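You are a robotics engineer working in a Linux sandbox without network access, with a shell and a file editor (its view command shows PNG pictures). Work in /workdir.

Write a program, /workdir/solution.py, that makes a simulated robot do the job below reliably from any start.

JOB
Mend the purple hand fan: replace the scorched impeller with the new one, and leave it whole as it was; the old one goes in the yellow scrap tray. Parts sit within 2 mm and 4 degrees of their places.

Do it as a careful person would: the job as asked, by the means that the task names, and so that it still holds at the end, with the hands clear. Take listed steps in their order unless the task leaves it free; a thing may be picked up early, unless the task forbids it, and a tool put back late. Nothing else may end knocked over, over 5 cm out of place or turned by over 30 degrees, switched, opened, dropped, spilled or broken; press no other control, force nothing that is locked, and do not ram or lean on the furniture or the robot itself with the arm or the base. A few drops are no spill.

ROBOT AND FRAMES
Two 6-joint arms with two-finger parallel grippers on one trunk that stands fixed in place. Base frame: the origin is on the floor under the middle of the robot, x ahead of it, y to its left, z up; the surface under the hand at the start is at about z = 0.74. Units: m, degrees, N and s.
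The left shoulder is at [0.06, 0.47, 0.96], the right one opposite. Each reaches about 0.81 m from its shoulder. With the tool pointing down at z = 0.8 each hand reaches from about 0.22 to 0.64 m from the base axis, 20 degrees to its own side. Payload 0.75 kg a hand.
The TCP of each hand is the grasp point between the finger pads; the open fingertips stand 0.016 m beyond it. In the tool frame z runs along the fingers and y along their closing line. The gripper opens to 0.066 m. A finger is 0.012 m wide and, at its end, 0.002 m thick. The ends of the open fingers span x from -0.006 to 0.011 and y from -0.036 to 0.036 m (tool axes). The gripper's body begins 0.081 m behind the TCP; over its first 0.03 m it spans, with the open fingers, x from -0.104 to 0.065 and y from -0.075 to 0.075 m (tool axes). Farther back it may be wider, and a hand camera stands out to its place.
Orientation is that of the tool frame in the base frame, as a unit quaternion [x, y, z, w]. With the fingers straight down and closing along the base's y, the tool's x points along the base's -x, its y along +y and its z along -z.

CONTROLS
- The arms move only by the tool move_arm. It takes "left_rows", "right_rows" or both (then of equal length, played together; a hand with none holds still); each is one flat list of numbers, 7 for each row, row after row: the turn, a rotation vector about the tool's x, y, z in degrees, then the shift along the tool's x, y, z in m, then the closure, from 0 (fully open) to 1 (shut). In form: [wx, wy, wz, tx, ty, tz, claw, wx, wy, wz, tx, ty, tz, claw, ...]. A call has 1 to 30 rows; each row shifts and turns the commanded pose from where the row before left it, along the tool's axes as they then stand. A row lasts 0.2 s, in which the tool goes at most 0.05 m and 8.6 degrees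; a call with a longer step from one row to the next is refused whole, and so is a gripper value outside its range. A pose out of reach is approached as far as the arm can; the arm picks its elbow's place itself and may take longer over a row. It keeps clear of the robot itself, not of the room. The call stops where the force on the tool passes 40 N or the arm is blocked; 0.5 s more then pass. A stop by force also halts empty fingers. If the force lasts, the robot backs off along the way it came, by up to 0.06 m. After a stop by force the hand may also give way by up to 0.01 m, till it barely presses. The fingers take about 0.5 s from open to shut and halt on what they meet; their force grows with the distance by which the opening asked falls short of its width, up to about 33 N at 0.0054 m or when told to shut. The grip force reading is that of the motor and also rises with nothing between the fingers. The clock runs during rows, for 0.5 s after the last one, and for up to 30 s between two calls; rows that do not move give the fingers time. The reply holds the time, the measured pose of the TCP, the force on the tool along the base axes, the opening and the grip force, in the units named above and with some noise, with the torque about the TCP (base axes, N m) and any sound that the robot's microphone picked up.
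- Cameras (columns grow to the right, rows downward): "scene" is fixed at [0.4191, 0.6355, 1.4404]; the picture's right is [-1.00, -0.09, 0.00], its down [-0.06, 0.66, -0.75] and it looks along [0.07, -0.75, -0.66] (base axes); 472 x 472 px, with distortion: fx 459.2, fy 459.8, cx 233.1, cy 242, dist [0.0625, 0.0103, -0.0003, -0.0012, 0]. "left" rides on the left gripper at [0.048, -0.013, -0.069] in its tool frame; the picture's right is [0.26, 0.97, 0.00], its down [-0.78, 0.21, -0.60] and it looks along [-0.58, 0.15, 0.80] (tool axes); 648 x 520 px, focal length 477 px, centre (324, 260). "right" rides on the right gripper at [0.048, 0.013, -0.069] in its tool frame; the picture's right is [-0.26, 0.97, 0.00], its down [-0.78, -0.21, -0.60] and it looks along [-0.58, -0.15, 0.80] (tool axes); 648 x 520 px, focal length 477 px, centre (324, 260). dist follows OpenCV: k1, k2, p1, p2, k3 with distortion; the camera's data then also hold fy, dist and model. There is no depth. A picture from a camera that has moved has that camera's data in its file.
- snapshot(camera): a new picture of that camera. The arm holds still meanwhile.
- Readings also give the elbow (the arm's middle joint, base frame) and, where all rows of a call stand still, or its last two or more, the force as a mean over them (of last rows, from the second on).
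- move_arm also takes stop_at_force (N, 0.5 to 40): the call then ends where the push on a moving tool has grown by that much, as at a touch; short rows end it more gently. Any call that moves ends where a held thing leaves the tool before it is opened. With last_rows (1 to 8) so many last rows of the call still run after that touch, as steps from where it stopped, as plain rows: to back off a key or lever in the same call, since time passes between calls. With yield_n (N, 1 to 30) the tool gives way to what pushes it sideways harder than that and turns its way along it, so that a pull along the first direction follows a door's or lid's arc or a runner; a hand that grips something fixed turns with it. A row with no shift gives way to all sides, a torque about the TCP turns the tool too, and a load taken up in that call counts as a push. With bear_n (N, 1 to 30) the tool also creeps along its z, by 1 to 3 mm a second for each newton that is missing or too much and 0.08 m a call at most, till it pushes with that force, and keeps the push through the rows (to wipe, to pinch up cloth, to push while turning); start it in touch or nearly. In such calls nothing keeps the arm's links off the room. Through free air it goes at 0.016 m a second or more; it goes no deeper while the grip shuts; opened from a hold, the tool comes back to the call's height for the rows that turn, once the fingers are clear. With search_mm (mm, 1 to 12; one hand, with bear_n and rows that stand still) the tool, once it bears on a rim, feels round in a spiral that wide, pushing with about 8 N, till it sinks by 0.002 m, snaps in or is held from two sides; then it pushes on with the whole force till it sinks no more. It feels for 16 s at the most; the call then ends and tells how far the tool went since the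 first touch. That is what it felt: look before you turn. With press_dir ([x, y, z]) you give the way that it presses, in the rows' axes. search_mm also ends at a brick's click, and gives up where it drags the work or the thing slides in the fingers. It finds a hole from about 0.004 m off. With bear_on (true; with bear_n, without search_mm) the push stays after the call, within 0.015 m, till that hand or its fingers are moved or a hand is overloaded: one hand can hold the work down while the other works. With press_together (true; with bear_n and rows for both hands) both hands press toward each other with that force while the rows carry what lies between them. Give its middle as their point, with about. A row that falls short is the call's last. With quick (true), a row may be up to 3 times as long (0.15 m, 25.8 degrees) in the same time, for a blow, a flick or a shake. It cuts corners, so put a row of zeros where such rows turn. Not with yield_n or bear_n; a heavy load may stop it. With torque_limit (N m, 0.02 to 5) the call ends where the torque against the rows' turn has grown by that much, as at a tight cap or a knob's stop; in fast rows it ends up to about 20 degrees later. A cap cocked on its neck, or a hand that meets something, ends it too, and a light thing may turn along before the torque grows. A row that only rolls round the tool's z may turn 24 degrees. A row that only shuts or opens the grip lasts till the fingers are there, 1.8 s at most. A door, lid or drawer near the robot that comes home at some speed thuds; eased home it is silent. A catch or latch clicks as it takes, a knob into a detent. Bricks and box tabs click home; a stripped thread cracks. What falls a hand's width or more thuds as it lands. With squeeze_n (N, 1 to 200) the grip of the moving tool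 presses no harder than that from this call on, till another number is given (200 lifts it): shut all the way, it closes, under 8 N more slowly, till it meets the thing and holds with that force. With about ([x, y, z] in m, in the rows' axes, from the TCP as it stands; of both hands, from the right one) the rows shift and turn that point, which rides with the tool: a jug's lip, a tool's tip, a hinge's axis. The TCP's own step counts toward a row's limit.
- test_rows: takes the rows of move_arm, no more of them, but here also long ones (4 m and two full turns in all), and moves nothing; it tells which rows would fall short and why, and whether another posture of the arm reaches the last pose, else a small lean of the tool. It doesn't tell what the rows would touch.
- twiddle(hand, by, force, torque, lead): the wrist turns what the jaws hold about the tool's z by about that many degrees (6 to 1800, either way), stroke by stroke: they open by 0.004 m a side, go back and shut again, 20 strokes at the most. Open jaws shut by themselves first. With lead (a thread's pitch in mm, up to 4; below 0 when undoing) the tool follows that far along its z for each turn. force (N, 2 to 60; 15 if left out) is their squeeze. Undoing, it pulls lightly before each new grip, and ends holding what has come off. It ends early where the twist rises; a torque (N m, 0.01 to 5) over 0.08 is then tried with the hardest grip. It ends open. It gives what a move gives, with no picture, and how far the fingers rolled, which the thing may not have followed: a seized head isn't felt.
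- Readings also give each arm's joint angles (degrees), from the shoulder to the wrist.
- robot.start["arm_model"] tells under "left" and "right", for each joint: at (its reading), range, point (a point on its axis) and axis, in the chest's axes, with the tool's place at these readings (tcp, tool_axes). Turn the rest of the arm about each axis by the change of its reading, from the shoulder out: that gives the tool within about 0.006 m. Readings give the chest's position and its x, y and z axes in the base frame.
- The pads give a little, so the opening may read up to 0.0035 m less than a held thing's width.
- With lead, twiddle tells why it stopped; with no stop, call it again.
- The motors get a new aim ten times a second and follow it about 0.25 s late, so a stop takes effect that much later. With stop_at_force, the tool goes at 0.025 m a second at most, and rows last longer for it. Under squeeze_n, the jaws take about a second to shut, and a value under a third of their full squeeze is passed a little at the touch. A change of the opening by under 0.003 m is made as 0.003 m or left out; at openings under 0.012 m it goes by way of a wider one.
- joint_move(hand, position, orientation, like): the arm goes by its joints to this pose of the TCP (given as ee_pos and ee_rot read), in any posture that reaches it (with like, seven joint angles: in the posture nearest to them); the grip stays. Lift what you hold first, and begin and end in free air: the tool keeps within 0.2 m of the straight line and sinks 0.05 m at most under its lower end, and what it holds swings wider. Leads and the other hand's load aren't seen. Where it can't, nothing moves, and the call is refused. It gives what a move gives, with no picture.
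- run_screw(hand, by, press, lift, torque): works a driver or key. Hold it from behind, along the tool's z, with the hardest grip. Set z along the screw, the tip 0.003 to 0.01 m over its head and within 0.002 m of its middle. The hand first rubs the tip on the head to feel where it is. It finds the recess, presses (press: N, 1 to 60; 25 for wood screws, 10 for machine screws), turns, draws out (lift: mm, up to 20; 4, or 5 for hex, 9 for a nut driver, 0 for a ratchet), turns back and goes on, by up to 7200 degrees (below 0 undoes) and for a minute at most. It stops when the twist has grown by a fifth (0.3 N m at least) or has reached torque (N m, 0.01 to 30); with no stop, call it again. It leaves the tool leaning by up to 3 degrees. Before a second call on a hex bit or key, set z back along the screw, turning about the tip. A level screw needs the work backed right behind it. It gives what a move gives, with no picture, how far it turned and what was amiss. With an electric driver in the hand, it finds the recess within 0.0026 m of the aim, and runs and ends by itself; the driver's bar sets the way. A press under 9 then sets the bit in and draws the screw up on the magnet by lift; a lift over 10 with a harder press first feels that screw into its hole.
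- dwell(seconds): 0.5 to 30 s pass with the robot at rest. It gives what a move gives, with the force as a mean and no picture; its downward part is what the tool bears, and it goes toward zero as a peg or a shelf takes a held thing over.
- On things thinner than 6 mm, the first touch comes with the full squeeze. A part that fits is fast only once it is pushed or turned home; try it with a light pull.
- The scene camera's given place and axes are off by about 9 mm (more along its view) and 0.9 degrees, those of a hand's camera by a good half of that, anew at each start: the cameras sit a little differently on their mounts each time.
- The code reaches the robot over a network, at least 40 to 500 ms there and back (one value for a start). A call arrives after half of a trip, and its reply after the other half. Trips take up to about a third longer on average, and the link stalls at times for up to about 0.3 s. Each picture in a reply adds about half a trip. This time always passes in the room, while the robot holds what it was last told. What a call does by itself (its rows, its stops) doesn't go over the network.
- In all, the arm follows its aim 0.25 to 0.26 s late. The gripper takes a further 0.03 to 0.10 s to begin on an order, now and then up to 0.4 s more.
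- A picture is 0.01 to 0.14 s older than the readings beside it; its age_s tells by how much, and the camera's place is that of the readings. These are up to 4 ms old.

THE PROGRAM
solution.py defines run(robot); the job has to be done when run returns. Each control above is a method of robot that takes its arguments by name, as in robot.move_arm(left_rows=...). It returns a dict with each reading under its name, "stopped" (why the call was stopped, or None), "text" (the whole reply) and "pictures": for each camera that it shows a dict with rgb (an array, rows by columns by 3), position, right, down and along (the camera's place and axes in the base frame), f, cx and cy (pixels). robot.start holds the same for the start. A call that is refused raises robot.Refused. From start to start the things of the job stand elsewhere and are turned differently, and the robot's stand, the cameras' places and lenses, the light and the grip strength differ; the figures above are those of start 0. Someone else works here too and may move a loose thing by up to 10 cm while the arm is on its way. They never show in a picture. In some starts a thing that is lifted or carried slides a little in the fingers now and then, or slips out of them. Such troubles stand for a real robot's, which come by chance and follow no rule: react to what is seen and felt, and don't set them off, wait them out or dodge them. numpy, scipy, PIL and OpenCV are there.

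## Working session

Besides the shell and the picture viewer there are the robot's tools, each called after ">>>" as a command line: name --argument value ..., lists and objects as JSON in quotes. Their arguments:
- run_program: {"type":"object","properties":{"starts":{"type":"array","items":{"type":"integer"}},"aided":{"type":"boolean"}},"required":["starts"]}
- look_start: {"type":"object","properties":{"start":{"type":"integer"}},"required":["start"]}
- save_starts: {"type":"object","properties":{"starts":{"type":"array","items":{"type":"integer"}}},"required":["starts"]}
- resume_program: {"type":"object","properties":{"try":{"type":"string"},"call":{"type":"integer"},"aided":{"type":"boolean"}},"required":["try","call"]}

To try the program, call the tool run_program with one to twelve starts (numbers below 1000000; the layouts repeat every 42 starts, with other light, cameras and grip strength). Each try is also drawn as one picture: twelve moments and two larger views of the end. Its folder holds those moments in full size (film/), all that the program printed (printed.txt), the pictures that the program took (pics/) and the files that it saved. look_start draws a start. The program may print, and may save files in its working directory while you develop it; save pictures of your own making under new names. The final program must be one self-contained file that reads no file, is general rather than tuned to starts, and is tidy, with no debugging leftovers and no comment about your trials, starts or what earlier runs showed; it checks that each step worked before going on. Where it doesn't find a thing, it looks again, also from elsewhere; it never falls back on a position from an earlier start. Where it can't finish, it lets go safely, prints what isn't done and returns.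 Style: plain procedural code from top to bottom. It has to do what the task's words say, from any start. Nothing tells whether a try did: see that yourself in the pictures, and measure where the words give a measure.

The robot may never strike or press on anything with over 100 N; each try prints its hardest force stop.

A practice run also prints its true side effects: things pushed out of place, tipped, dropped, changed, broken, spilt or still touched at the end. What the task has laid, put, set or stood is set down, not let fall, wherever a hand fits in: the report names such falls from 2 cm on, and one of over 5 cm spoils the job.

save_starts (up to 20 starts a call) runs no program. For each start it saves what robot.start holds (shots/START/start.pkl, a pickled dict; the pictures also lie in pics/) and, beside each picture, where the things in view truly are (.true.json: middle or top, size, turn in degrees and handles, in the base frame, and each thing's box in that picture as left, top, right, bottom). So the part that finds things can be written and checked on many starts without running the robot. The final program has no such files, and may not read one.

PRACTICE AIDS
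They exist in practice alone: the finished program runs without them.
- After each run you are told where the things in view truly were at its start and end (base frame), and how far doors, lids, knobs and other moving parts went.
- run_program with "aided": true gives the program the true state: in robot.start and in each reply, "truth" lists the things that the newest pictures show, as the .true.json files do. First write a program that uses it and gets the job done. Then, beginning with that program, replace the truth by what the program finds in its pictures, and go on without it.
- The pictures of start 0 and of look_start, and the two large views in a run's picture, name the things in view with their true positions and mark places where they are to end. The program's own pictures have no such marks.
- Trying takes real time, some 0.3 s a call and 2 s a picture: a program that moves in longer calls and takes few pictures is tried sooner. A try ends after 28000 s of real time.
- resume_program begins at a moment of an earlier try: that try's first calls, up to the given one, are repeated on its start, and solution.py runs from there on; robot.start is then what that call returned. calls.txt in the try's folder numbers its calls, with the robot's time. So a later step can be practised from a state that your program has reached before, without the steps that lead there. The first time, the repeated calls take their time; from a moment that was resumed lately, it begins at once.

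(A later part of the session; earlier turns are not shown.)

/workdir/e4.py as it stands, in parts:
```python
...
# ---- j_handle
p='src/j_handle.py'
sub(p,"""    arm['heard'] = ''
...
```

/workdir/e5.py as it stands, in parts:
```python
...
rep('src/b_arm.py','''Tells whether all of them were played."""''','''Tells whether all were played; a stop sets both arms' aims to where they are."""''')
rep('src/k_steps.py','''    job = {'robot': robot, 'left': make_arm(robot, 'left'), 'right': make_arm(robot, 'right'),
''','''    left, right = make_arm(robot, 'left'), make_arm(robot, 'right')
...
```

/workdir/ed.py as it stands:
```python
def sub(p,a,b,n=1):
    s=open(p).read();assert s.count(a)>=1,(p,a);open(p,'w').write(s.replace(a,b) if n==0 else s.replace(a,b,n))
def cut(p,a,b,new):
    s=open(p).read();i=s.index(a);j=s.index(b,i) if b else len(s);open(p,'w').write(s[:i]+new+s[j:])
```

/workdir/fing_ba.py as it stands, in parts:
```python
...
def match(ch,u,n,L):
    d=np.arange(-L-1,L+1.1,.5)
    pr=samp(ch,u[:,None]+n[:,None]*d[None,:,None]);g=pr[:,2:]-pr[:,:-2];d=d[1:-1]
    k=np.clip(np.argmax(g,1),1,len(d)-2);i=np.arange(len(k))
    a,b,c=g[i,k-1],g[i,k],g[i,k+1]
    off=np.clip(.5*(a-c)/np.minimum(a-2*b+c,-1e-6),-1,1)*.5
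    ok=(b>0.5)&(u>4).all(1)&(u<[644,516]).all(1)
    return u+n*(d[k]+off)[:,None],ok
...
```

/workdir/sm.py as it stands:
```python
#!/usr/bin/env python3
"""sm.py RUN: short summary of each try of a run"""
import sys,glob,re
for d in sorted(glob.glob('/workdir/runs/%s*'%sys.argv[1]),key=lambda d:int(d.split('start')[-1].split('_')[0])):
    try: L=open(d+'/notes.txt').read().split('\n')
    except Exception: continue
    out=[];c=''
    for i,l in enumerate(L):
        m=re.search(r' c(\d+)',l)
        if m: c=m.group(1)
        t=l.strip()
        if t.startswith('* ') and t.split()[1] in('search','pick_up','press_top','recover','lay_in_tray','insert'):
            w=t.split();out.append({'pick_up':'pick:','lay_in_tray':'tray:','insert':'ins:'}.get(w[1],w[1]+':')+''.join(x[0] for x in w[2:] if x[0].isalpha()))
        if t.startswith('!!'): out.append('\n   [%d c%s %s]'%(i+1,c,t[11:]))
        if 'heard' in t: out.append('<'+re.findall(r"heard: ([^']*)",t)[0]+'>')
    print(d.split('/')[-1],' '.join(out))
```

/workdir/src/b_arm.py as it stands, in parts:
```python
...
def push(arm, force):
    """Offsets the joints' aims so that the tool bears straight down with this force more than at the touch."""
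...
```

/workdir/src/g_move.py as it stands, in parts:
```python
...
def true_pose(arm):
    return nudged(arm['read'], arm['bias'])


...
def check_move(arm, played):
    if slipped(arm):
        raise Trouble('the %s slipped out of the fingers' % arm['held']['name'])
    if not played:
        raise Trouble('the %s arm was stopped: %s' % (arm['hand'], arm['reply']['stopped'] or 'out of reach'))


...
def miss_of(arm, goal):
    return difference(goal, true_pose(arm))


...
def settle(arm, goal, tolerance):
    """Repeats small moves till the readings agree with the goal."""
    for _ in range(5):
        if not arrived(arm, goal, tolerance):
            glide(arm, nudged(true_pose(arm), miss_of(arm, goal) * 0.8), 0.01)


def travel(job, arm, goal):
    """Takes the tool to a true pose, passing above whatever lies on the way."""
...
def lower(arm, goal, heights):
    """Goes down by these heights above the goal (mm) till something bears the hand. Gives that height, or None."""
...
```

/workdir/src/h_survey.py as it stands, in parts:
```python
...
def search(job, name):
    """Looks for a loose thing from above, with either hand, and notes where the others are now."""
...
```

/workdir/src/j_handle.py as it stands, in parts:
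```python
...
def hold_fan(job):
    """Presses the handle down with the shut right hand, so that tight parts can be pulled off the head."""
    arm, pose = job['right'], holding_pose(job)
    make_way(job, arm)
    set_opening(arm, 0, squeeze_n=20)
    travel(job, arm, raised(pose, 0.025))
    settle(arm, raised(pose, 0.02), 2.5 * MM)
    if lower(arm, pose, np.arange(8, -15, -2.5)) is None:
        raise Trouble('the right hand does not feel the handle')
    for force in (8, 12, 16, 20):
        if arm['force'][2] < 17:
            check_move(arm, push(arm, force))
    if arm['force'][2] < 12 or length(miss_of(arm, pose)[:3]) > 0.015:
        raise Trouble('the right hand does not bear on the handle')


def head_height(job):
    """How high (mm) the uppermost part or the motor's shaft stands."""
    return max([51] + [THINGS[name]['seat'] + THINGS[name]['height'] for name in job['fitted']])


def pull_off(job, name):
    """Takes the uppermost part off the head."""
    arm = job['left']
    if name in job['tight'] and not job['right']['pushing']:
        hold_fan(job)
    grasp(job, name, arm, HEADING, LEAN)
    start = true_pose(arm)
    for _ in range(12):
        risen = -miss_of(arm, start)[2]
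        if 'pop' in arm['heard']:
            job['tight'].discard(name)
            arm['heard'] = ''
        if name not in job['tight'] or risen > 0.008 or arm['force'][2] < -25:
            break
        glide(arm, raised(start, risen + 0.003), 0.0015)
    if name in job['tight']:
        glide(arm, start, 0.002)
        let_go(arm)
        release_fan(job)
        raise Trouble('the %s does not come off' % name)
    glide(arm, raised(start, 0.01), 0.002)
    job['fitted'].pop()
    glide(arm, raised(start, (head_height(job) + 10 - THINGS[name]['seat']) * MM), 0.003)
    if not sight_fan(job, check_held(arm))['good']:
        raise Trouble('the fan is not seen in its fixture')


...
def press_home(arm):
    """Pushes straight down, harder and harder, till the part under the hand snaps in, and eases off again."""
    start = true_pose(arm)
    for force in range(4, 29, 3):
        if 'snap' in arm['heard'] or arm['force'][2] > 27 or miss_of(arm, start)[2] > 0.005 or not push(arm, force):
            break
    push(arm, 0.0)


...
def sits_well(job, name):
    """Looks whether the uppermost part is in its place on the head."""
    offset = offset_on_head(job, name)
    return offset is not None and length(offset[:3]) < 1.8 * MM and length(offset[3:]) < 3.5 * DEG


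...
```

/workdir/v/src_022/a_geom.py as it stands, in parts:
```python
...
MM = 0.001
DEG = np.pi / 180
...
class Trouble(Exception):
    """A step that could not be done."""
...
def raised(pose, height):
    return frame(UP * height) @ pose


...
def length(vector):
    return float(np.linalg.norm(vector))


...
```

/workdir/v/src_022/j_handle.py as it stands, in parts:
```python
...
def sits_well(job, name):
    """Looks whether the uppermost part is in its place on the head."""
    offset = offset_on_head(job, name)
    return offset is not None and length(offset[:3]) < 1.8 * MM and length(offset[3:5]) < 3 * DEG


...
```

>>> run_program --starts '[92,93,94,95,96,97]' --aided true

```text
start 92: the program ran to its end; ended at 629 s after 383 calls; force stops 0; side effects: none; picture: runs/024_start92/film.png
truly, at the start (base frame, m): air duct middle [0.355, 0.095, 0.792], turned -90.0 degrees; new impeller middle [0.465, 0.181, 0.747], turned -47.0 degrees; rear cup middle [0.355, 0.095, 0.796], turned -90.0 degrees; yellow scrap tray top [0.47, -0.055, 0.744], turned -90.0 degrees; rejected hand fan middle [0.355, 0.038, 0.768], turned -90.0 degrees; yellow scrap tray middle [0.47, -0.055, 0.752], turned -90.0 degrees; hand fan leaflet middle [0.669, 0.022, 0.873], turned -90.0 degrees; guide pillar middle [0.46, -0.377, 0.766], turned -90.0 degrees; guide pillar middle [0.46, -0.422, 0.766], turned -90.0 degrees
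truly, at the end (base frame, m): air duct middle [0.355, 0.095, 0.792], turned -89.0 degrees; new impeller middle [0.355, 0.095, 0.791], turned 12.0 degrees; rear cup middle [0.355, 0.095, 0.796], turned -90.0 degrees; scorched impeller middle [0.474, -0.059, 0.751], turned -96.0 degrees; yellow scrap tray top [0.468, -0.054, 0.744], turned -90.0 degrees; guide pillar middle [0.46, -0.377, 0.766], turned -90.0 degrees; guide pillar middle [0.46, -0.422, 0.766], turned -90.0 degrees; guide pillar middle [0.46, -0.467, 0.766], turned -90.0 degrees; pillar block middle [0.46, -0.445, 0.748], turned -90.0 degrees; guide pillar middle [0.46, -0.512, 0.766], turned -90.0 degrees; core insert middle [0.545, -0.43, 0.756], turned -90.0 degrees; core insert middle [0.545, -0.505, 0.756], turned -90.0 degrees; rejected hand fan middle [0.355, 0.038, 0.768], turned -90.0 degrees; yellow scrap tray middle [0.468, -0.054, 0.752], turned -90.0 degrees
Trouble: the new impeller does not sit in its place
Trouble: the new impeller does not come off
Trouble: the new impeller slipped out of the fingers
Trouble: the new impeller slipped out of the fingers
The fan is mended and the scorched impeller lies in the tray.

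start 93: the program ran to its end; ended at 804 s after 457 calls; force stops 0; side effects: none; picture: runs/024_start93/film.png
truly, at the start (base frame, m): air duct middle [0.455, 0.045, 0.792], turned -90.0 degrees; new impeller middle [0.358, -0.166, 0.747], turned -164.0 degrees; rear cup middle [0.455, 0.045, 0.796], turned -90.0 degrees; scorched impeller middle [0.455, 0.045, 0.791], turned -90.0 degrees; yellow scrap tray top [0.344, 0.02, 0.744], turned -9.0 degrees; yellow scrap tray middle [0.344, 0.02, 0.752], turned -9.0 degrees; rejected hand fan middle [0.455, -0.012, 0.768], turned -90.0 degrees; hand fan leaflet middle [0.675, -0.088, 0.873], turned -111.0 degrees
truly, at the end (base frame, m): air duct middle [0.497, 0.159, 0.753], turned -80.0 degrees; new impeller middle [0.456, 0.045, 0.791], turned 171.0 degrees; rear cup middle [0.39, 0.146, 0.754], turned -90.0 degrees; scorched impeller middle [0.343, 0.018, 0.751], turned -134.0 degrees; yellow scrap tray top [0.341, 0.02, 0.744], turned -9.0 degrees; guide pillar middle [0.56, -0.427, 0.766], turned -90.0 degrees; guide pillar middle [0.56, -0.472, 0.766], turned -90.0 degrees; guide pillar middle [0.56, -0.517, 0.766], turned -90.0 degrees; pillar block middle [0.56, -0.495, 0.748], turned -90.0 degrees; guide pillar middle [0.56, -0.562, 0.766], turned -90.0 degrees; yellow scrap tray middle [0.341, 0.02, 0.752], turned -9.0 degrees
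Trouble: the new impeller does not sit in its place
Trouble: the new impeller does not come off
Trouble: the new impeller does not come off
Trouble: the new impeller slipped out of the fingers
Trouble: the new impeller does not come off
Trouble: the new impeller does not come off
Not done: fit the new impeller; put back the air duct; put back the rear cup

start 94: the program ran to its end; ended at 709 s after 461 calls; force stops 0; side effects: none; picture: runs/024_start94/film.png
truly, at the start (base frame, m): air duct middle [0.455, 0.045, 0.792], turned -90.0 degrees; new impeller middle [0.349, -0.3, 0.747], turned 94.0 degrees; rear cup middle [0.455, 0.045, 0.796], turned -90.0 degrees; scorched impeller middle [0.455, 0.045, 0.791], turned -90.0 degrees; yellow scrap tray top [0.57, -0.105, 0.744], turned -90.0 degrees; rejected hand fan middle [0.455, -0.012, 0.768], turned -90.0 degrees; yellow scrap tray middle [0.57, -0.105, 0.752], turned -90.0 degrees
truly, at the end (base frame, m): air duct middle [0.389, 0.139, 0.753], turned -90.0 degrees; new impeller middle [0.455, 0.046, 0.791], turned 120.0 degrees; rear cup middle [0.341, 0.05, 0.754], turned -101.0 degrees; scorched impeller middle [0.579, -0.106, 0.751], turned -154.0 degrees; yellow scrap tray top [0.572, -0.103, 0.744], turned -90.0 degrees; guide pillar middle [0.56, -0.428, 0.766], turned -90.0 degrees; guide pillar middle [0.56, -0.473, 0.766], turned -90.0 degrees; guide pillar middle [0.56, -0.518, 0.766], turned -90.0 degrees; pillar block middle [0.56, -0.495, 0.748], turned -90.0 degrees; guide pillar middle [0.56, -0.563, 0.766], turned -90.0 degrees
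Trouble: the new impeller does not sit in its place
Trouble: the new impeller does not come off
Trouble: the right hand does not feel the handle
Trouble: the new impeller does not come off
Trouble: the new impeller does not come off
Trouble: the new impeller does not come off
Not done: fit the new impeller; put back the air duct; put back the rear cup

start 95: the program ran to its end; ended at 545 s after 310 calls; force stops 0; side effects: none; picture: runs/024_start95/film.png
truly, at the start (base frame, m): air duct middle [0.405, 0.145, 0.792], turned -90.0 degrees; new impeller middle [0.237, 0.1, 0.747], turned 102.0 degrees; rear cup middle [0.405, 0.145, 0.796], turned -90.0 degrees; scorched impeller middle [0.405, 0.145, 0.791], turned -90.0 degrees; yellow scrap tray top [0.52, -0.005, 0.744], turned -90.0 degrees; rejected hand fan middle [0.405, 0.088, 0.768], turned -90.0 degrees; yellow scrap tray middle [0.52, -0.005, 0.752], turned -90.0 degrees; guide pillar middle [0.51, -0.328, 0.766], turned -90.0 degrees; hand fan leaflet middle [0.687, 0.075, 0.873], turned -90.0 degrees; guide pillar middle [0.51, -0.373, 0.766], turned -90.0 degrees; pillar block middle [0.51, -0.395, 0.748], turned -90.0 degrees; guide pillar middle [0.51, -0.418, 0.766], turned -90.0 degrees
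truly, at the end (base frame, m): air duct middle [0.405, 0.145, 0.792], turned -90.0 degrees; new impeller middle [0.406, 0.145, 0.791], turned 165.0 degrees; rear cup middle [0.406, 0.145, 0.796], turned -90.0 degrees; scorched impeller middle [0.53, -0.005, 0.751], turned -76.0 degrees; yellow scrap tray top [0.518, -0.005, 0.744], turned -90.0 degrees; guide pillar middle [0.51, -0.373, 0.766], turned -90.0 degrees; guide pillar middle [0.51, -0.328, 0.766], turned -90.0 degrees; guide pillar middle [0.51, -0.418, 0.766], turned -90.0 degrees; pillar block middle [0.51, -0.395, 0.748], turned -90.0 degrees; guide pillar middle [0.51, -0.463, 0.766], turned -90.0 degrees; rejected hand fan middle [0.405, 0.088, 0.768], turned -90.0 degrees; core insert middle [0.595, -0.38, 0.756], turned -90.0 degrees; core insert middle [0.595, -0.455, 0.756], turned -90.0 degrees
Trouble: the new impeller does not sit in its place
Trouble: the new impeller does not come off
The fan is mended and the scorched impeller lies in the tray.

start 96: the program ran to its end; ended at 644 s after 422 calls; force stops 0; side effects: none; picture: runs/024_start96/film.png
truly, at the start (base frame, m): air duct middle [0.405, 0.095, 0.792], turned -90.0 degrees; new impeller middle [0.284, 0.1, 0.747], turned 73.0 degrees; rear cup middle [0.405, 0.095, 0.796], turned -90.0 degrees; scorched impeller middle [0.405, 0.095, 0.791], turned -90.0 degrees; yellow scrap tray top [0.301, -0.096, 0.744], turned -93.0 degrees; rejected hand fan middle [0.405, 0.038, 0.768], turned -90.0 degrees; yellow scrap tray middle [0.301, -0.096, 0.752], turned -93.0 degrees
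truly, at the end (base frame, m): air duct middle [0.33, 0.186, 0.753], turned -91.0 degrees; new impeller middle [0.405, 0.096, 0.791], turned 59.0 degrees; rear cup middle [0.509, 0.157, 0.754], turned -79.0 degrees; scorched impeller middle [0.303, -0.096, 0.751], turned -81.0 degrees; yellow scrap tray top [0.302, -0.096, 0.744], turned -93.0 degrees; guide pillar middle [0.51, -0.377, 0.766], turned -90.0 degrees; guide pillar middle [0.51, -0.422, 0.766], turned -90.0 degrees; guide pillar middle [0.51, -0.467, 0.766], turned -90.0 degrees; pillar block middle [0.51, -0.445, 0.748], turned -90.0 degrees; guide pillar middle [0.51, -0.512, 0.766], turned -90.0 degrees; yellow scrap tray middle [0.302, -0.096, 0.752], turned -93.0 degrees; core insert middle [0.595, -0.43, 0.756], turned -90.0 degrees; rejected hand fan middle [0.405, 0.039, 0.768], turned -90.0 degrees; core insert middle [0.595, -0.505, 0.756], turned -90.0 degrees
Trouble: the new impeller does not sit in its place
Trouble: the new impeller does not come off
Trouble: the new impeller does not come off
Trouble: the new impeller does not come off
Trouble: the new impeller does not come off
Trouble: the new impeller does not come off
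Not done: fit the new impeller; put back the air duct; put back the rear cup

start 97: the program ran to its end; ended at 613 s after 411 calls; force stops 0; side effects: none; picture: runs/024_start97/film.png
truly, at the start (base frame, m): air duct middle [0.355, 0.095, 0.792], turned -90.0 degrees; new impeller middle [0.243, 0.004, 0.747], turned 104.0 degrees; rear cup middle [0.355, 0.095, 0.796], turned -90.0 degrees; scorched impeller middle [0.355, 0.095, 0.791], turned -90.0 degrees; yellow scrap tray top [0.47, -0.055, 0.744], turned -90.0 degrees; rejected hand fan middle [0.355, 0.038, 0.768], turned -90.0 degrees; yellow scrap tray middle [0.47, -0.055, 0.752], turned -90.0 degrees
truly, at the end (base frame, m): air duct middle [0.409, 0.207, 0.753], turned -82.0 degrees; new impeller middle [0.355, 0.096, 0.791], turned 156.0 degrees; rear cup middle [0.468, 0.133, 0.754], turned -86.0 degrees; scorched impeller middle [0.485, -0.06, 0.751], turned -82.0 degrees; yellow scrap tray top [0.468, -0.055, 0.744], turned -90.0 degrees; guide pillar middle [0.46, -0.378, 0.766], turned -90.0 degrees; guide pillar middle [0.46, -0.423, 0.766], turned -90.0 degrees; guide pillar middle [0.46, -0.468, 0.766], turned -90.0 degrees; pillar block middle [0.46, -0.445, 0.748], turned -90.0 degrees; guide pillar middle [0.46, -0.513, 0.766], turned -90.0 degrees; core insert middle [0.545, -0.43, 0.756], turned -90.0 degrees; core insert middle [0.545, -0.505, 0.756], turned -90.0 degrees; rejected hand fan middle [0.355, 0.039, 0.768], turned -90.0 degrees; yellow scrap tray middle [0.468, -0.055, 0.752], turned -90.0 degrees
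Trouble: the new impeller does not sit in its place
Trouble: the new impeller does not come off
Trouble: the new impeller slipped out of the fingers
Trouble: the new impeller does not come off
Trouble: the new impeller does not come off
Trouble: the new impeller slipped out of the fingers
Not done: fit the new impeller; put back the air duct; put back the rear cup
```

```bash
cd /workdir && ./sm.py 024 | cut -c1-170; n=$(grep -n "does not come off" runs/024_start96/notes.txt | head -1 | cut -d: -f1); sed -n "$((n-42)),$((n))p" runs/024_start96/notes.txt | cut -c1-170; echo; grep -A22 "pull_off  old" runs/024_start96/notes.txt | tail -9 | cut -c1-150
```

```text
024_start92 <pop> <pop> tray:l pick:nil 
   [221 c146 INJECTED twist 24.0] ins:ni <snap> 
   [260 c172 the new impeller does not sit in its place] recover:ni 
   [321 c217 the new impeller does not come off] recover:ni 
   [376 c257 the new impeller slipped out of the fingers] recover:ni 
   [431 c298 the new impeller slipped out of the fingers] recover:ni pick:dl ins:d pick:cl ins:c <snap>
024_start93 <pop> <pop> tray:l pick:nir pick:nil 
   [268 c178 INJECTED twist -10.0] ins:ni <snap> 
   [306 c204 the new impeller does not sit in its place] recover:ni 
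   [374 c257 the new impeller does not come off] recover:ni 
   [441 c309 the new impeller does not come off] recover:ni 
   [497 c351 the new impeller slipped out of the fingers] recover:ni 
   [566 c404 the new impeller does not come off] recover:ni 
   [629 c452 the new impeller does not come off] recover:ni
024_start94 <pop> <pop> pick:oir tray:r pick:nir pick:nil 
   [319 c208 INJECTED twist 14.0] ins:ni <snap> 
   [351 c228 the new impeller does not sit in its place] recover:ni 
   [417 c279 the new impeller does not come off] recover:ni 
   [446 c299 the right hand does not feel the handle] recover:ni 
   [512 c350 the new impeller does not come off] recover:ni 
   [581 c404 the new impeller does not come off] recover:ni 
   [648 c456 the new impeller does not come off] recover:ni
024_start95 <pop> <pop> tray:l pick:nil 
   [231 c153 INJECTED twist 6.0] ins:ni <snap> 
   [279 c183 the new impeller does not sit in its place] recover:ni 
   [340 c229 the new impeller does not come off] recover:ni pick:dl ins:d pick:cl ins:c <snap>
024_start96 <pop> <pop> tray:l pick:nil 
   [223 c146 INJECTED twist -19.0] ins:ni <snap> 
   [259 c170 the new impeller does not sit in its place] recover:ni 
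   [324 c220 the new impeller does not come off] recover:ni 
   [389 c270 the new impeller does not come off] recover:ni 
   [455 c321 the new impeller does not come off] recover:ni 
   [518 c369 the new impeller does not come off] recover:ni 
   [581 c417 the new impeller does not come off] recover:ni
024_start97 <pop> <pop> tray:l pick:nil 
   [226 c150 INJECTED twist -19.0] ins:ni <snap> 
   [278 c184 the new impeller does not sit in its place] recover:ni 
   [339 c230 the new impeller does not come off] recover:ni 
   [392 c268 the new impeller slipped out of the fingers] recover:ni 
   [456 c317 the new impeller does not come off] recover:ni 
   [518 c364 the new impeller does not come off] recover:ni 
   [570 c402 the new impeller slipped out of the fingers] recover:ni
      = lower 4.2
      > r c186 t273 tip [407.2  27.9  51.1] F [-2.1 -5.4 14.5]  w0.0   
      > r c187 t275 tip [407.2  27.8  51. ] F [ 1.1 -1.5 15.8]  w0.0   
      > r c188 t277 tip [407.1  27.6  50.9] F [ 0.9  0.  19.6]  w0.0   
    * grasp  new impeller left -0.785 0.262
      > l c189 t278 tip [277.  357.3 244. ] F [ 2.7 -1.1  0.4] R21 w49.9   
      > l c190 t280 tip [408.3  99.3  79.4] F [-5.3  4.2  0.9] R20 w49.9   
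      # s33 c191 new(405 96 44 y136 t0) fan(405 39 6 y0 t0)
      = sight_fan True bias [-0.3 -1.1 -0.   0.2 -1.6 -0.4] body [ 0.1  0.3 -0.2] off [ -0.1   0.    0.1  -0.2  -0.3 -18.6] [100  88  88] [15, 52, 73]
      > l c192 t282 tip [406.9  95.8  66.6] F [-1.3  1.3  2.1] R20 w49.9   
      # s34 c193
      = sight_fan True bias [-0.1 -0.3 -0.4  0.3 -1.4 -0.2] body [ 0.2  0.3 -0.1] off [ -0.1   0.    0.1  -0.2  -0.3 -18.5] [100  85  90] [15, 68, 75]
      * lower left  
        > l c194 t284 tip [406.6  98.3  51.2] F [ 1.5 -0.9  1.6] R21 w49.9   
        > l c195 t285 tip [406.7  98.4  49.9] F [ 2.  -1.3  0.5] R20 w49.9   
        > l c196 t287 tip [405.1  98.   43.4] F [-2.2  2.9  3.2] R19 w49.9   
      = lower None
      > l c197 t288 tip [406.1  98.5  44. ] F [ 1.6 -2.1 -2.2] R19 w49.9   
      > l c198 t289 tip [405.6  99.   44.1] F [-0.5 -1.  -3.2] R20 w49.9   
      > l c199 t290 tip [407.6  97.4  46.3] F [ 0.9 -1.8 -3.4] R20 w49.9   
      > l c200 t292 tip [407.3  97.6  46.5] F [-0.6  0.  -1.8] R20 w32.6 {'squeeze_n': 28}  
    > l c201 t293 tip [406.8  97.6  46.7] F [-0.2 -0.9 -3.6] R20 w32.6   
    > l c202 t294 tip [406.8  97.6  46.8] F [ 4.3 -5.9 -6.2] R19 w32.6   
    > l c203 t296 tip [406.6  97.9  47. ] F [  4.1  -5.4 -10.2] R20 w32.3   
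    > l c204 t297 tip [406.5  97.8  47.1] F [ 8.7 -9.2 -9.5] R21 w32.3   
    > l c205 t299 tip [406.5  97.9  47.2] F [  9.  -10.  -10.3] R20 w32.3   
    > l c206 t300 tip [406.4  98.   47.5] F [  9.   -8.6 -12.6] R21 w32.3   
    > l c207 t302 tip [406.5  98.1  48.1] F [  8.4  -9.5 -13.4] R22 w32.2   
    > l c208 t303 tip [406.4  98.1  48.5] F [ 11.5 -10.6 -14.2] R22 w32.2   
    > l c209 t305 tip [406.4  98.3  48.6] F [ 11.1 -11.6 -19.7] R22 w32.2   
    > l c210 t306 tip [406.4  98.4  49. ] F [  8.6 -10.2 -21.3] R22 w32.0   
    > l c211 t308 tip [406.2  98.3  49.8] F [  8.7  -8.7 -20.9] R21 w31.8   
    > l c212 t309 tip [406.1  98.6  50.8] F [  7.   -7.3 -21.6] R23 w31.7   
    > l c213 t310 tip [406.4  98.1  49.8] F [ 2.  -2.9 -3. ] R20 w31.7   
    * let_go left
      > l c214 t311 tip [406.4  98.1  49.8] F [-2.1  1.2  2. ] R20 w31.7   
      > l c215 t313 tip [406.2  98.4  49.7] F [-2.7  2.5  1.4] R20 w49.6   
      > l c216 t315 tip [407.1  98.5  78.6] F [ 0.2 -0.7 -3.4] R20 w49.6   
    > r c217 t318 tip [406.7  28.4  51. ] F [-2.2 -2.2  4.5]  w0.0   
    > r c218 t320 tip [406.3  28.6  89.2] F [ 3.4  3.6 -4.4]  w0.0   
    > r c219 t324 tip [ 274.  -357.7  246.4] F [4.6 2.9 1.1]  w0.0   
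    > r c220 t325 tip [ 273.  -358.9  246.6] F [4.  2.  0.7]  w65.6   
    !! Trouble the new impeller does not come off

        > l c98 t146 tip [406.8  96.9  53.4] F [0.9 0.8 2.4] R18 w50.6   
        > l c99 t148 tip [406.   97.4  48.9] F [ 0.1 -0.6  1.5] R18 w50.6   
        > l c100 t149 tip [404.9  98.4  45.1] F [ 1.1 -1.   2.7] R17 w50.6   
      = lower None
      > l c101 t150 tip [405.4  99.4  44.8] F [-2.1  1.6  3.4] R18 w35.4 {'squeeze_n': 28}  
    > l c102 t152 tip [405.4  99.4  44.8] F [ 5.6 -7.  -7.1] R19 w35.4   
    > l c103 t153 tip [404.9  99.6  47.6] F [ 2.  -2.1 -4. ] R18 w35.4   ['heard: pop']
    > l c104 t155 tip [404.4 101.2  54.6] F [-0.6  0.8 -2.8] R18 w35.4   
    > l c105 t156 tip [407.1  98.1  61.2] F [ 0.6 -0.6 -3.8] R18 w35.4   
```

```bash
cd /workdir && python3 - <<'E'
from ed import *
sub('src/j_handle.py',"length(offset[3:]) < 3.5 * DEG","length(offset[3:5]) < 3 * DEG")
sub('src/k_steps.py','''            return
        pull_off(job, name)
    else:''','''            return
        if name in job['tight']:
            raise Trouble('the %s is not seen in its place' % name)
        pull_off(job, name)
    else:''')
E
sed -n 420,447p runs/024_start94/notes.txt | cut -c1-150; grep -h -A16 "hold_fan" runs/02[23]_start*/notes.txt | grep "= lower" | awk '{print $3}' | tr '\n' ' '
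```

```text
  > l c281 t419 tip [455.4  50.9  91.2] F [ 0.5 -0.1 -2.7]  w50.4   
  > l c282 t420 tip [456.5  50.5  94.5] F [-0.9  0.9 -2. ]  w66.0   
  > r c283 t421 tip [ 274.5 -361.6  246.5] F [1.5 2.2 0.1]  w66.0   
* put_on  new impeller
  > l c284 t422 tip [458.9  47.9  76.8] F [-0.2 -0.9  2.1]  w66.0   
  # s50 c285 new(454 45 44 y217 t0) fan(454 -12 6 y0 t0)
  = sight_fan True bias [-0.1 -1.4  1.2  0.2 -2.1 -1.1] body [-0.8  0.3 -0.3] off [-0.2  0.1  0.2 -0.5 -0.8 10.9] [100  90  85] [20, 65, 76]
  = sits_well False
  * pull_off  new impeller
    * hold_fan 
      > l c286 t426 tip [275.7 359.1 245.5] F [ 3.7 -2.5  0.5]  w66.0   
      > r c287 t429 tip [ 274.2 -361.8  246.4] F [0.9 1.3 0.7]  w0.0 {'squeeze_n': 20}  
      > r c288 t432 tip [458.3 -23.9  71.9] F [-3.8 -3.2  2.6]  w0.0   
      > r c289 t433 tip [459.6 -21.   69.9] F [-1.9 -1.2  2.5]  w0.0   
      * lower right  
        > r c290 t435 tip [457.6 -22.2  55.6] F [-3.4 -2.3  3.1]  w0.0   
        > r c291 t436 tip [459.6 -21.7  52.8] F [-1.6 -1.   2.2]  w0.0   
        > r c292 t438 tip [458.5 -22.8  50.1] F [-2.7 -1.7  1.1]  w0.0   
        > r c293 t439 tip [457.1 -22.6  47.6] F [-3.4 -2.1  1.6]  w0.0   
        > r c294 t441 tip [458.2 -23.   44.1] F [-3.4 -3.   2.6]  w0.0   
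        > r c295 t442 tip [458.6 -22.6  43.2] F [-3.5 -2.1  3.4]  w0.0   
        > r c296 t444 tip [460.3 -24.1  40.2] F [-3.2 -2.6  3.5]  w0.0   
        > r c297 t445 tip [458.9 -22.4  38.8] F [-2.1 -2.7  1.8]  w0.0   
        > r c298 t447 tip [459.2 -21.3  36.4] F [-3.4 -1.4  3.3]  w0.0   
        > r c299 t449 tip [459.8 -20.5  36.1] F [ 0.3 -0.6  2.9]  w0.0   
      = lower None
      !! Trouble the right hand does not feel the handle
* recover  new impeller
-0.9 2.4 0.4 0.2 -1.3 3.8 1.4 2.0 -2.9 0.5 2.5 2.0 -0.0 2.0 -8.1 4.8 -2.4 1.5 -1.7 7.1 0.4 0.9 0.4 0.1 
```

```bash
cd /workdir && for r in 018 019 020 021 022 023 024; do echo -n "$r: "; for d in runs/${r}_start*; do grep -m1 -A18 "hold_fan" $d/notes.txt | grep "= lower" | head -1 | awk '{printf "%s ",$3}'; done; echo; done; grep -m1 -A22 "hold_fan" runs/024_start94/notes.txt | cut -c1-140; grep -m1 -B3 "hold_fan" runs/024_start94/notes.txt | head -1;  grep -B6 -m1 "match_thing" runs/024_start94/notes.txt | cut -c1-170
```

```text
018: -9.0 0.4 5.1 -7.2 -2.8 0.7 -3.0 2.7 6.5 -0.1 -0.3 -3.1 
019: -3.3 2.0 2.0 -0.4 2.1 0.2 -2.4 -2.0 1.3 2.2 2.0 
020: -10.1 0.4 3.7 0.7 -8.0 4.5 -2.4 6.4 0.2 0.4 -0.3 0.3 
021: -3.0 1.6 -0.1 0.3 0.2 -2.5 -10.1 3.7 -6.4 1.5 -1.3 -0.2 
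022: -0.9 2.4 0.4 -1.3 3.8 1.4 2.0 -2.9 0.5 2.5 2.0 
023: -0.0 2.0 -8.1 4.8 -2.4 1.5 -1.7 7.1 0.4 0.9 0.4 0.1 
024: 0.7 -2.7 -11.0 0.7 4.2 -5.5 
    * hold_fan 
      > r c21 t35 tip [357.4 -70.8 135.1] F [-2.7 -4.5  0.8]  w0.0 {'squeeze_n': 20}  
      > r c22 t38 tip [456.5 -23.5  68.8] F [-3.3 -2.2  3.1]  w0.0   
      * lower right  
        > r c23 t40 tip [458.  -22.4  54.9] F [-3.6 -3.1  2.6]  w0.0   
        > r c24 t42 tip [458.7 -22.6  52.4] F [-3.8 -2.8  3.5]  w0.0   
        > r c25 t43 tip [460.1 -22.2  52. ] F [-0.4  0.5  2.6]  w0.0   
        > r c26 t45 tip [458.3 -23.4  46.7] F [-1.9 -1.6  2.8]  w0.0   
        > r c27 t46 tip [458.1 -24.3  42. ] F [-3.7 -2.8  2.6]  w0.0   
        > r c28 t47 tip [458.  -23.4  40.3] F [-4.1 -3.7  2.6]  w0.0   
        > r c29 t48 tip [459.5 -21.9  39.5] F [-4.4 -3.4  2.6]  w0.0   
        > r c30 t50 tip [460.5 -21.   39.1] F [-0.1  1.   2.9]  w0.0   
        > r c31 t52 tip [458.9 -22.5  36. ] F [-1.2 -0.7  4.7]  w0.0   
        > r c32 t53 tip [459.  -22.3  36. ] F [-3.6 -3.1  6. ]  w0.0   
      = lower -11.0
      > r c33 t56 tip [459.9 -21.8  35.9] F [-1.3 -2.6 13.6]  w0.0   
      > r c34 t58 tip [460.1 -21.9  35.9] F [-0.6  0.8 17. ]  w0.0   
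    * grasp  cup left -0.785 0.262
      > l c35 t59 tip [273.9 362.3 246.7] F [ 1.4 -0.9 -0.4] R16 w66.0   
      > l c36 t62 tip [458.1  49.   91.3] F [-5.9  6.8  0.9] R16 w66.0   
      # s9 c37
      = sight_fan True bias [-0.7 -0.7  1.3 -0.1 -2.4 -1. ] body [-0.5  0.4 -0.1] off [-0.   0.  -0.1  0.1 -0.   0.1] [100  59  91] [15, 10,
      > l c38 t63 tip [458.1  47.   80.4] F [ 0.8 -0.1  3.9] R16 w66.0   
  = match_thing s2 new impeller [ 344.5 -299.2   -0.4] y-23.8 t0.0 0.96
    = sight_fan True bias [-3.2  7.3  0.2  0.2 -2.5 -0.2] body [-0.8  0.7 -0. ] off [-0.1 -0.1  0.   0.3 -0.  -0.1] [98 83 94] [43, 15, 116]
  = anchor_fixture [458.9  49.    0. ] y-0.3 t0.0
  > l c18 t28 tip [275.4 361.  247. ] F [ 4.5 -2.9  1.4]  w66.0   
  > r c19 t30 tip [352.1 -65.6 139.1] F [-1.9 -5.   0.3]  w66.0   
  # s8 c20
  = sight_fan True bias [ 5.  -6.6 -0.9  0.2  4.4 -2.7] body [-0.4  0.3  0. ] off [-0.  -0.  -0.1 -0.  -0.1 -0. ] [97 83 99] [84, 34, 133]
  = match_thing s1 tray [ 590.1 -117.9  -11. ] y89.3 t1.2 0.86
```

```bash
cd /workdir && python3 - <<'E'
from ed import *
cut('src/j_handle.py',"    travel(job, arm, raised(pose, 0.025))\n","def head_height",'''    travel(job, arm, raised(pose, 0.03))
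    settle(arm, raised(pose, 0.024), 2.5 * MM)
    if lower(arm, pose, np.arange(13, -28, -2.5)) is None:
        raise Trouble('the right hand does not feel the handle')
    touch = true_pose(arm)
    for force in (8, 12, 16, 20):
        if arm['force'][2] < 17:
            check_move(arm, push(arm, force))
    if arm['force'][2] < 12 or length(miss_of(arm, touch)[:3]) > 0.008:
        raise Trouble('the right hand does not bear on the handle')


''')
E
cat > t27.py <<'E'
import glob,re,numpy as np,collections
np.set_printoptions(precision=1,suppress=True,linewidth=200)
R=collections.defaultdict(list)
for d in sorted(glob.glob('/workdir/runs/0[12][0-9]_start*')):
    if int(d.split('/')[-1][:3])<18: continue
    L=open(d+'/notes.txt').read().split('\n');stack=[];hand='';tag=d[-11:]
    for i,l in enumerate(L):
        ind=(len(l)-len(l.lstrip()))//2;t=l.strip()
        if t.startswith('* '): stack=stack[:ind]+[t[2:]]
        if t.startswith('> '): hand=t[2]
        if t.startswith('= lower'):
            ctx=stack[ind-1].split();top=stack[0].split()
            v=t.split()[2];R[(ctx[0],hand,top[1] if len(top)>1 else '')].append((np.nan if v=='None' else float(v),tag))
        m=re.match(r"> (.) c\d+ t\d+ tip.* w([\d.]+) \{'squeeze_n': (\d+)",t)
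        if m and stack[ind-1].startswith('grasp'): R[('width',hand,stack[ind-1].split()[1])].append((float(m.group(2)),tag))
        if 'snap' in t and t.startswith('>'):
            R[('snapF',hand,stack[0].split()[1])].append((float(re.search(r'F \[([^\]]*)',t).group(1).split()[2]),tag))
        if 'pop' in t and t.startswith('>'):
            fs=[float(re.search(r'F \[([^\]]*)',x).group(1).split()[2]) for x in L[i-1:i+1] if ' F [' in x]
            R[('popF',hand,stack[0].split()[1])].append((min(fs),tag))
        if t.startswith('> r') and stack[ind-1].startswith('hold_fan') and not L[i+1].strip().startswith(('>','* lower')): R[('holdF','r','')].append((float(re.search(r'F \[([^\]]*)',t).group(1).split()[2]),tag))
for k in sorted(R):
    v=np.array([x[0] for x in R[k]]);n=np.isnan(v).sum();v=np.sort(v[~np.isnan(v)])
    print(k,len(v),'none',n,v[:4],'..',np.median(v).round(1) if len(v) else '','..',v[-4:])
E
python3 t27.py
```

```text
('grasp', 'l', 'cup') 0 none 148 [] ..  .. []
('grasp', 'l', 'duct') 0 none 151 [] ..  .. []
('grasp', 'l', 'new') 3 none 97 [-2.3 -0.6 -0.2] .. -0.6 .. [-2.3 -0.6 -0.2]
('grasp', 'l', 'old') 0 none 77 [] ..  .. []
('grasp', 'r', 'new') 0 none 19 [] ..  .. []
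('grasp', 'r', 'old') 0 none 24 [] ..  .. []
('holdF', 'r', '') 103 none 0 [17. 17. 17. 17.] .. 18.4 .. [21.1 21.6 21.7 22.2]
('hold_fan', 'r', 'cup') 76 none 0 [-11.  -10.1 -10.1  -9. ] .. 0.4 .. [5.1 6.4 6.5 7.1]
('hold_fan', 'r', 'new') 23 none 1 [-11.2 -11.1 -11.1 -10.8] .. -2.7 .. [4.  4.1 4.2 4.3]
('hold_fan', 'r', 'old') 4 none 0 [-2.1  0.2  0.3  0.5] .. 0.2 .. [-2.1  0.2  0.3  0.5]
('insert', 'l', 'cup') 71 none 0 [-0.3 -0.2  0.   0. ] .. 0.5 .. [1.  1.  1.1 1.6]
('insert', 'l', 'duct') 75 none 0 [-0.7 -0.6 -0.5 -0.5] .. -0.1 .. [3.5 3.9 4.7 4.9]
('insert', 'l', 'new') 95 none 0 [0.3 0.3 0.4 0.4] .. 1.2 .. [5.2 5.8 6.1 6.4]
('lay_in_tray', 'l', 'old') 52 none 0 [-6.3 -6.2 -6.  -5.1] .. -1.0 .. [5.7 6.1 6.2 6.3]
('lay_in_tray', 'r', 'old') 23 none 0 [-0.3  0.4  0.5  1.7] .. 4.3 .. [8.4 8.4 8.8 9.4]
('popF', 'l', 'cup') 76 none 0 [-10.9 -10.1 -10.   -9.5] .. -3.6 .. [-2.1 -1.8 -1.6 -0.7]
('popF', 'l', 'old') 76 none 0 [-11.8 -10.5 -10.2  -9.9] .. -6.2 .. [-2.2 -2.2 -1.4  1.9]
('press_top', 'l', 'cup') 1 none 0 [0.3] .. 0.3 .. [0.3]
('set_down', 'l', 'cup') 75 none 0 [-1.7 -1.3 -1.2 -0.9] .. -0.2 .. [0.9 1.1 1.3 2.2]
('set_down', 'l', 'duct') 74 none 0 [-1.  -0.8 -0.6 -0.3] .. 0.6 .. [1.8 1.9 2.2 2.5]
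('set_down', 'l', 'new') 1 none 0 [3.6] .. 3.6 .. [3.6]
('set_down', 'l', 'old') 23 none 0 [-0.3 -0.2 -0.2 -0.2] .. 0.8 .. [2.1 3.1 3.2 3.9]
('set_down', 'r', 'new') 19 none 0 [-0.8  0.2  0.3  0.3] .. 0.7 .. [1.2 1.6 2.1 2.9]
('snapF', 'l', 'cup') 70 none 0 [17.5 17.8 17.9 17.9] .. 20.6 .. [23.7 23.9 24.  24.1]
('snapF', 'l', 'new') 76 none 0 [ 9.7 10.1 11.1 14.5] .. 18.1 .. [22.  23.  26.4 29.1]
('width', 'l', 'cup') 148 none 0 [59. 59. 59. 59.] .. 59.2 .. [59.4 59.4 59.4 59.4]
('width', 'l', 'duct') 151 none 0 [46.5 46.5 46.6 46.7] .. 47.3 .. [48.  48.  48.3 49. ]
('width', 'l', 'new') 100 none 0 [31.7 31.9 32.  32.2] .. 33.8 .. [35.3 35.3 35.5 35.5]
('width', 'l', 'old') 77 none 0 [34.2 34.3 34.3 34.4] .. 34.8 .. [35.3 35.3 35.4 35.4]
('width', 'r', 'new') 19 none 0 [31.8 32.  32.2 32.2] .. 32.7 .. [34.5 34.6 34.7 34.8]
('width', 'r', 'old') 24 none 0 [31.8 32.  32.3 32.3] .. 33.4 .. [34.5 34.6 34.7 35. ]
```

```bash
cd /workdir && python3 - <<'E'
from ed import *
sub('src/j_handle.py',"range(4, 29, 3)","range(4, 32, 3)")
sub('src/j_handle.py',"arm['force'][2] > 27 or","arm['force'][2] > 29 or")
E
./build.sh x_dev.py; awk 'length>120{print FILENAME": "FNR": "length}' src/*.py
```

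```text
(no output)
```

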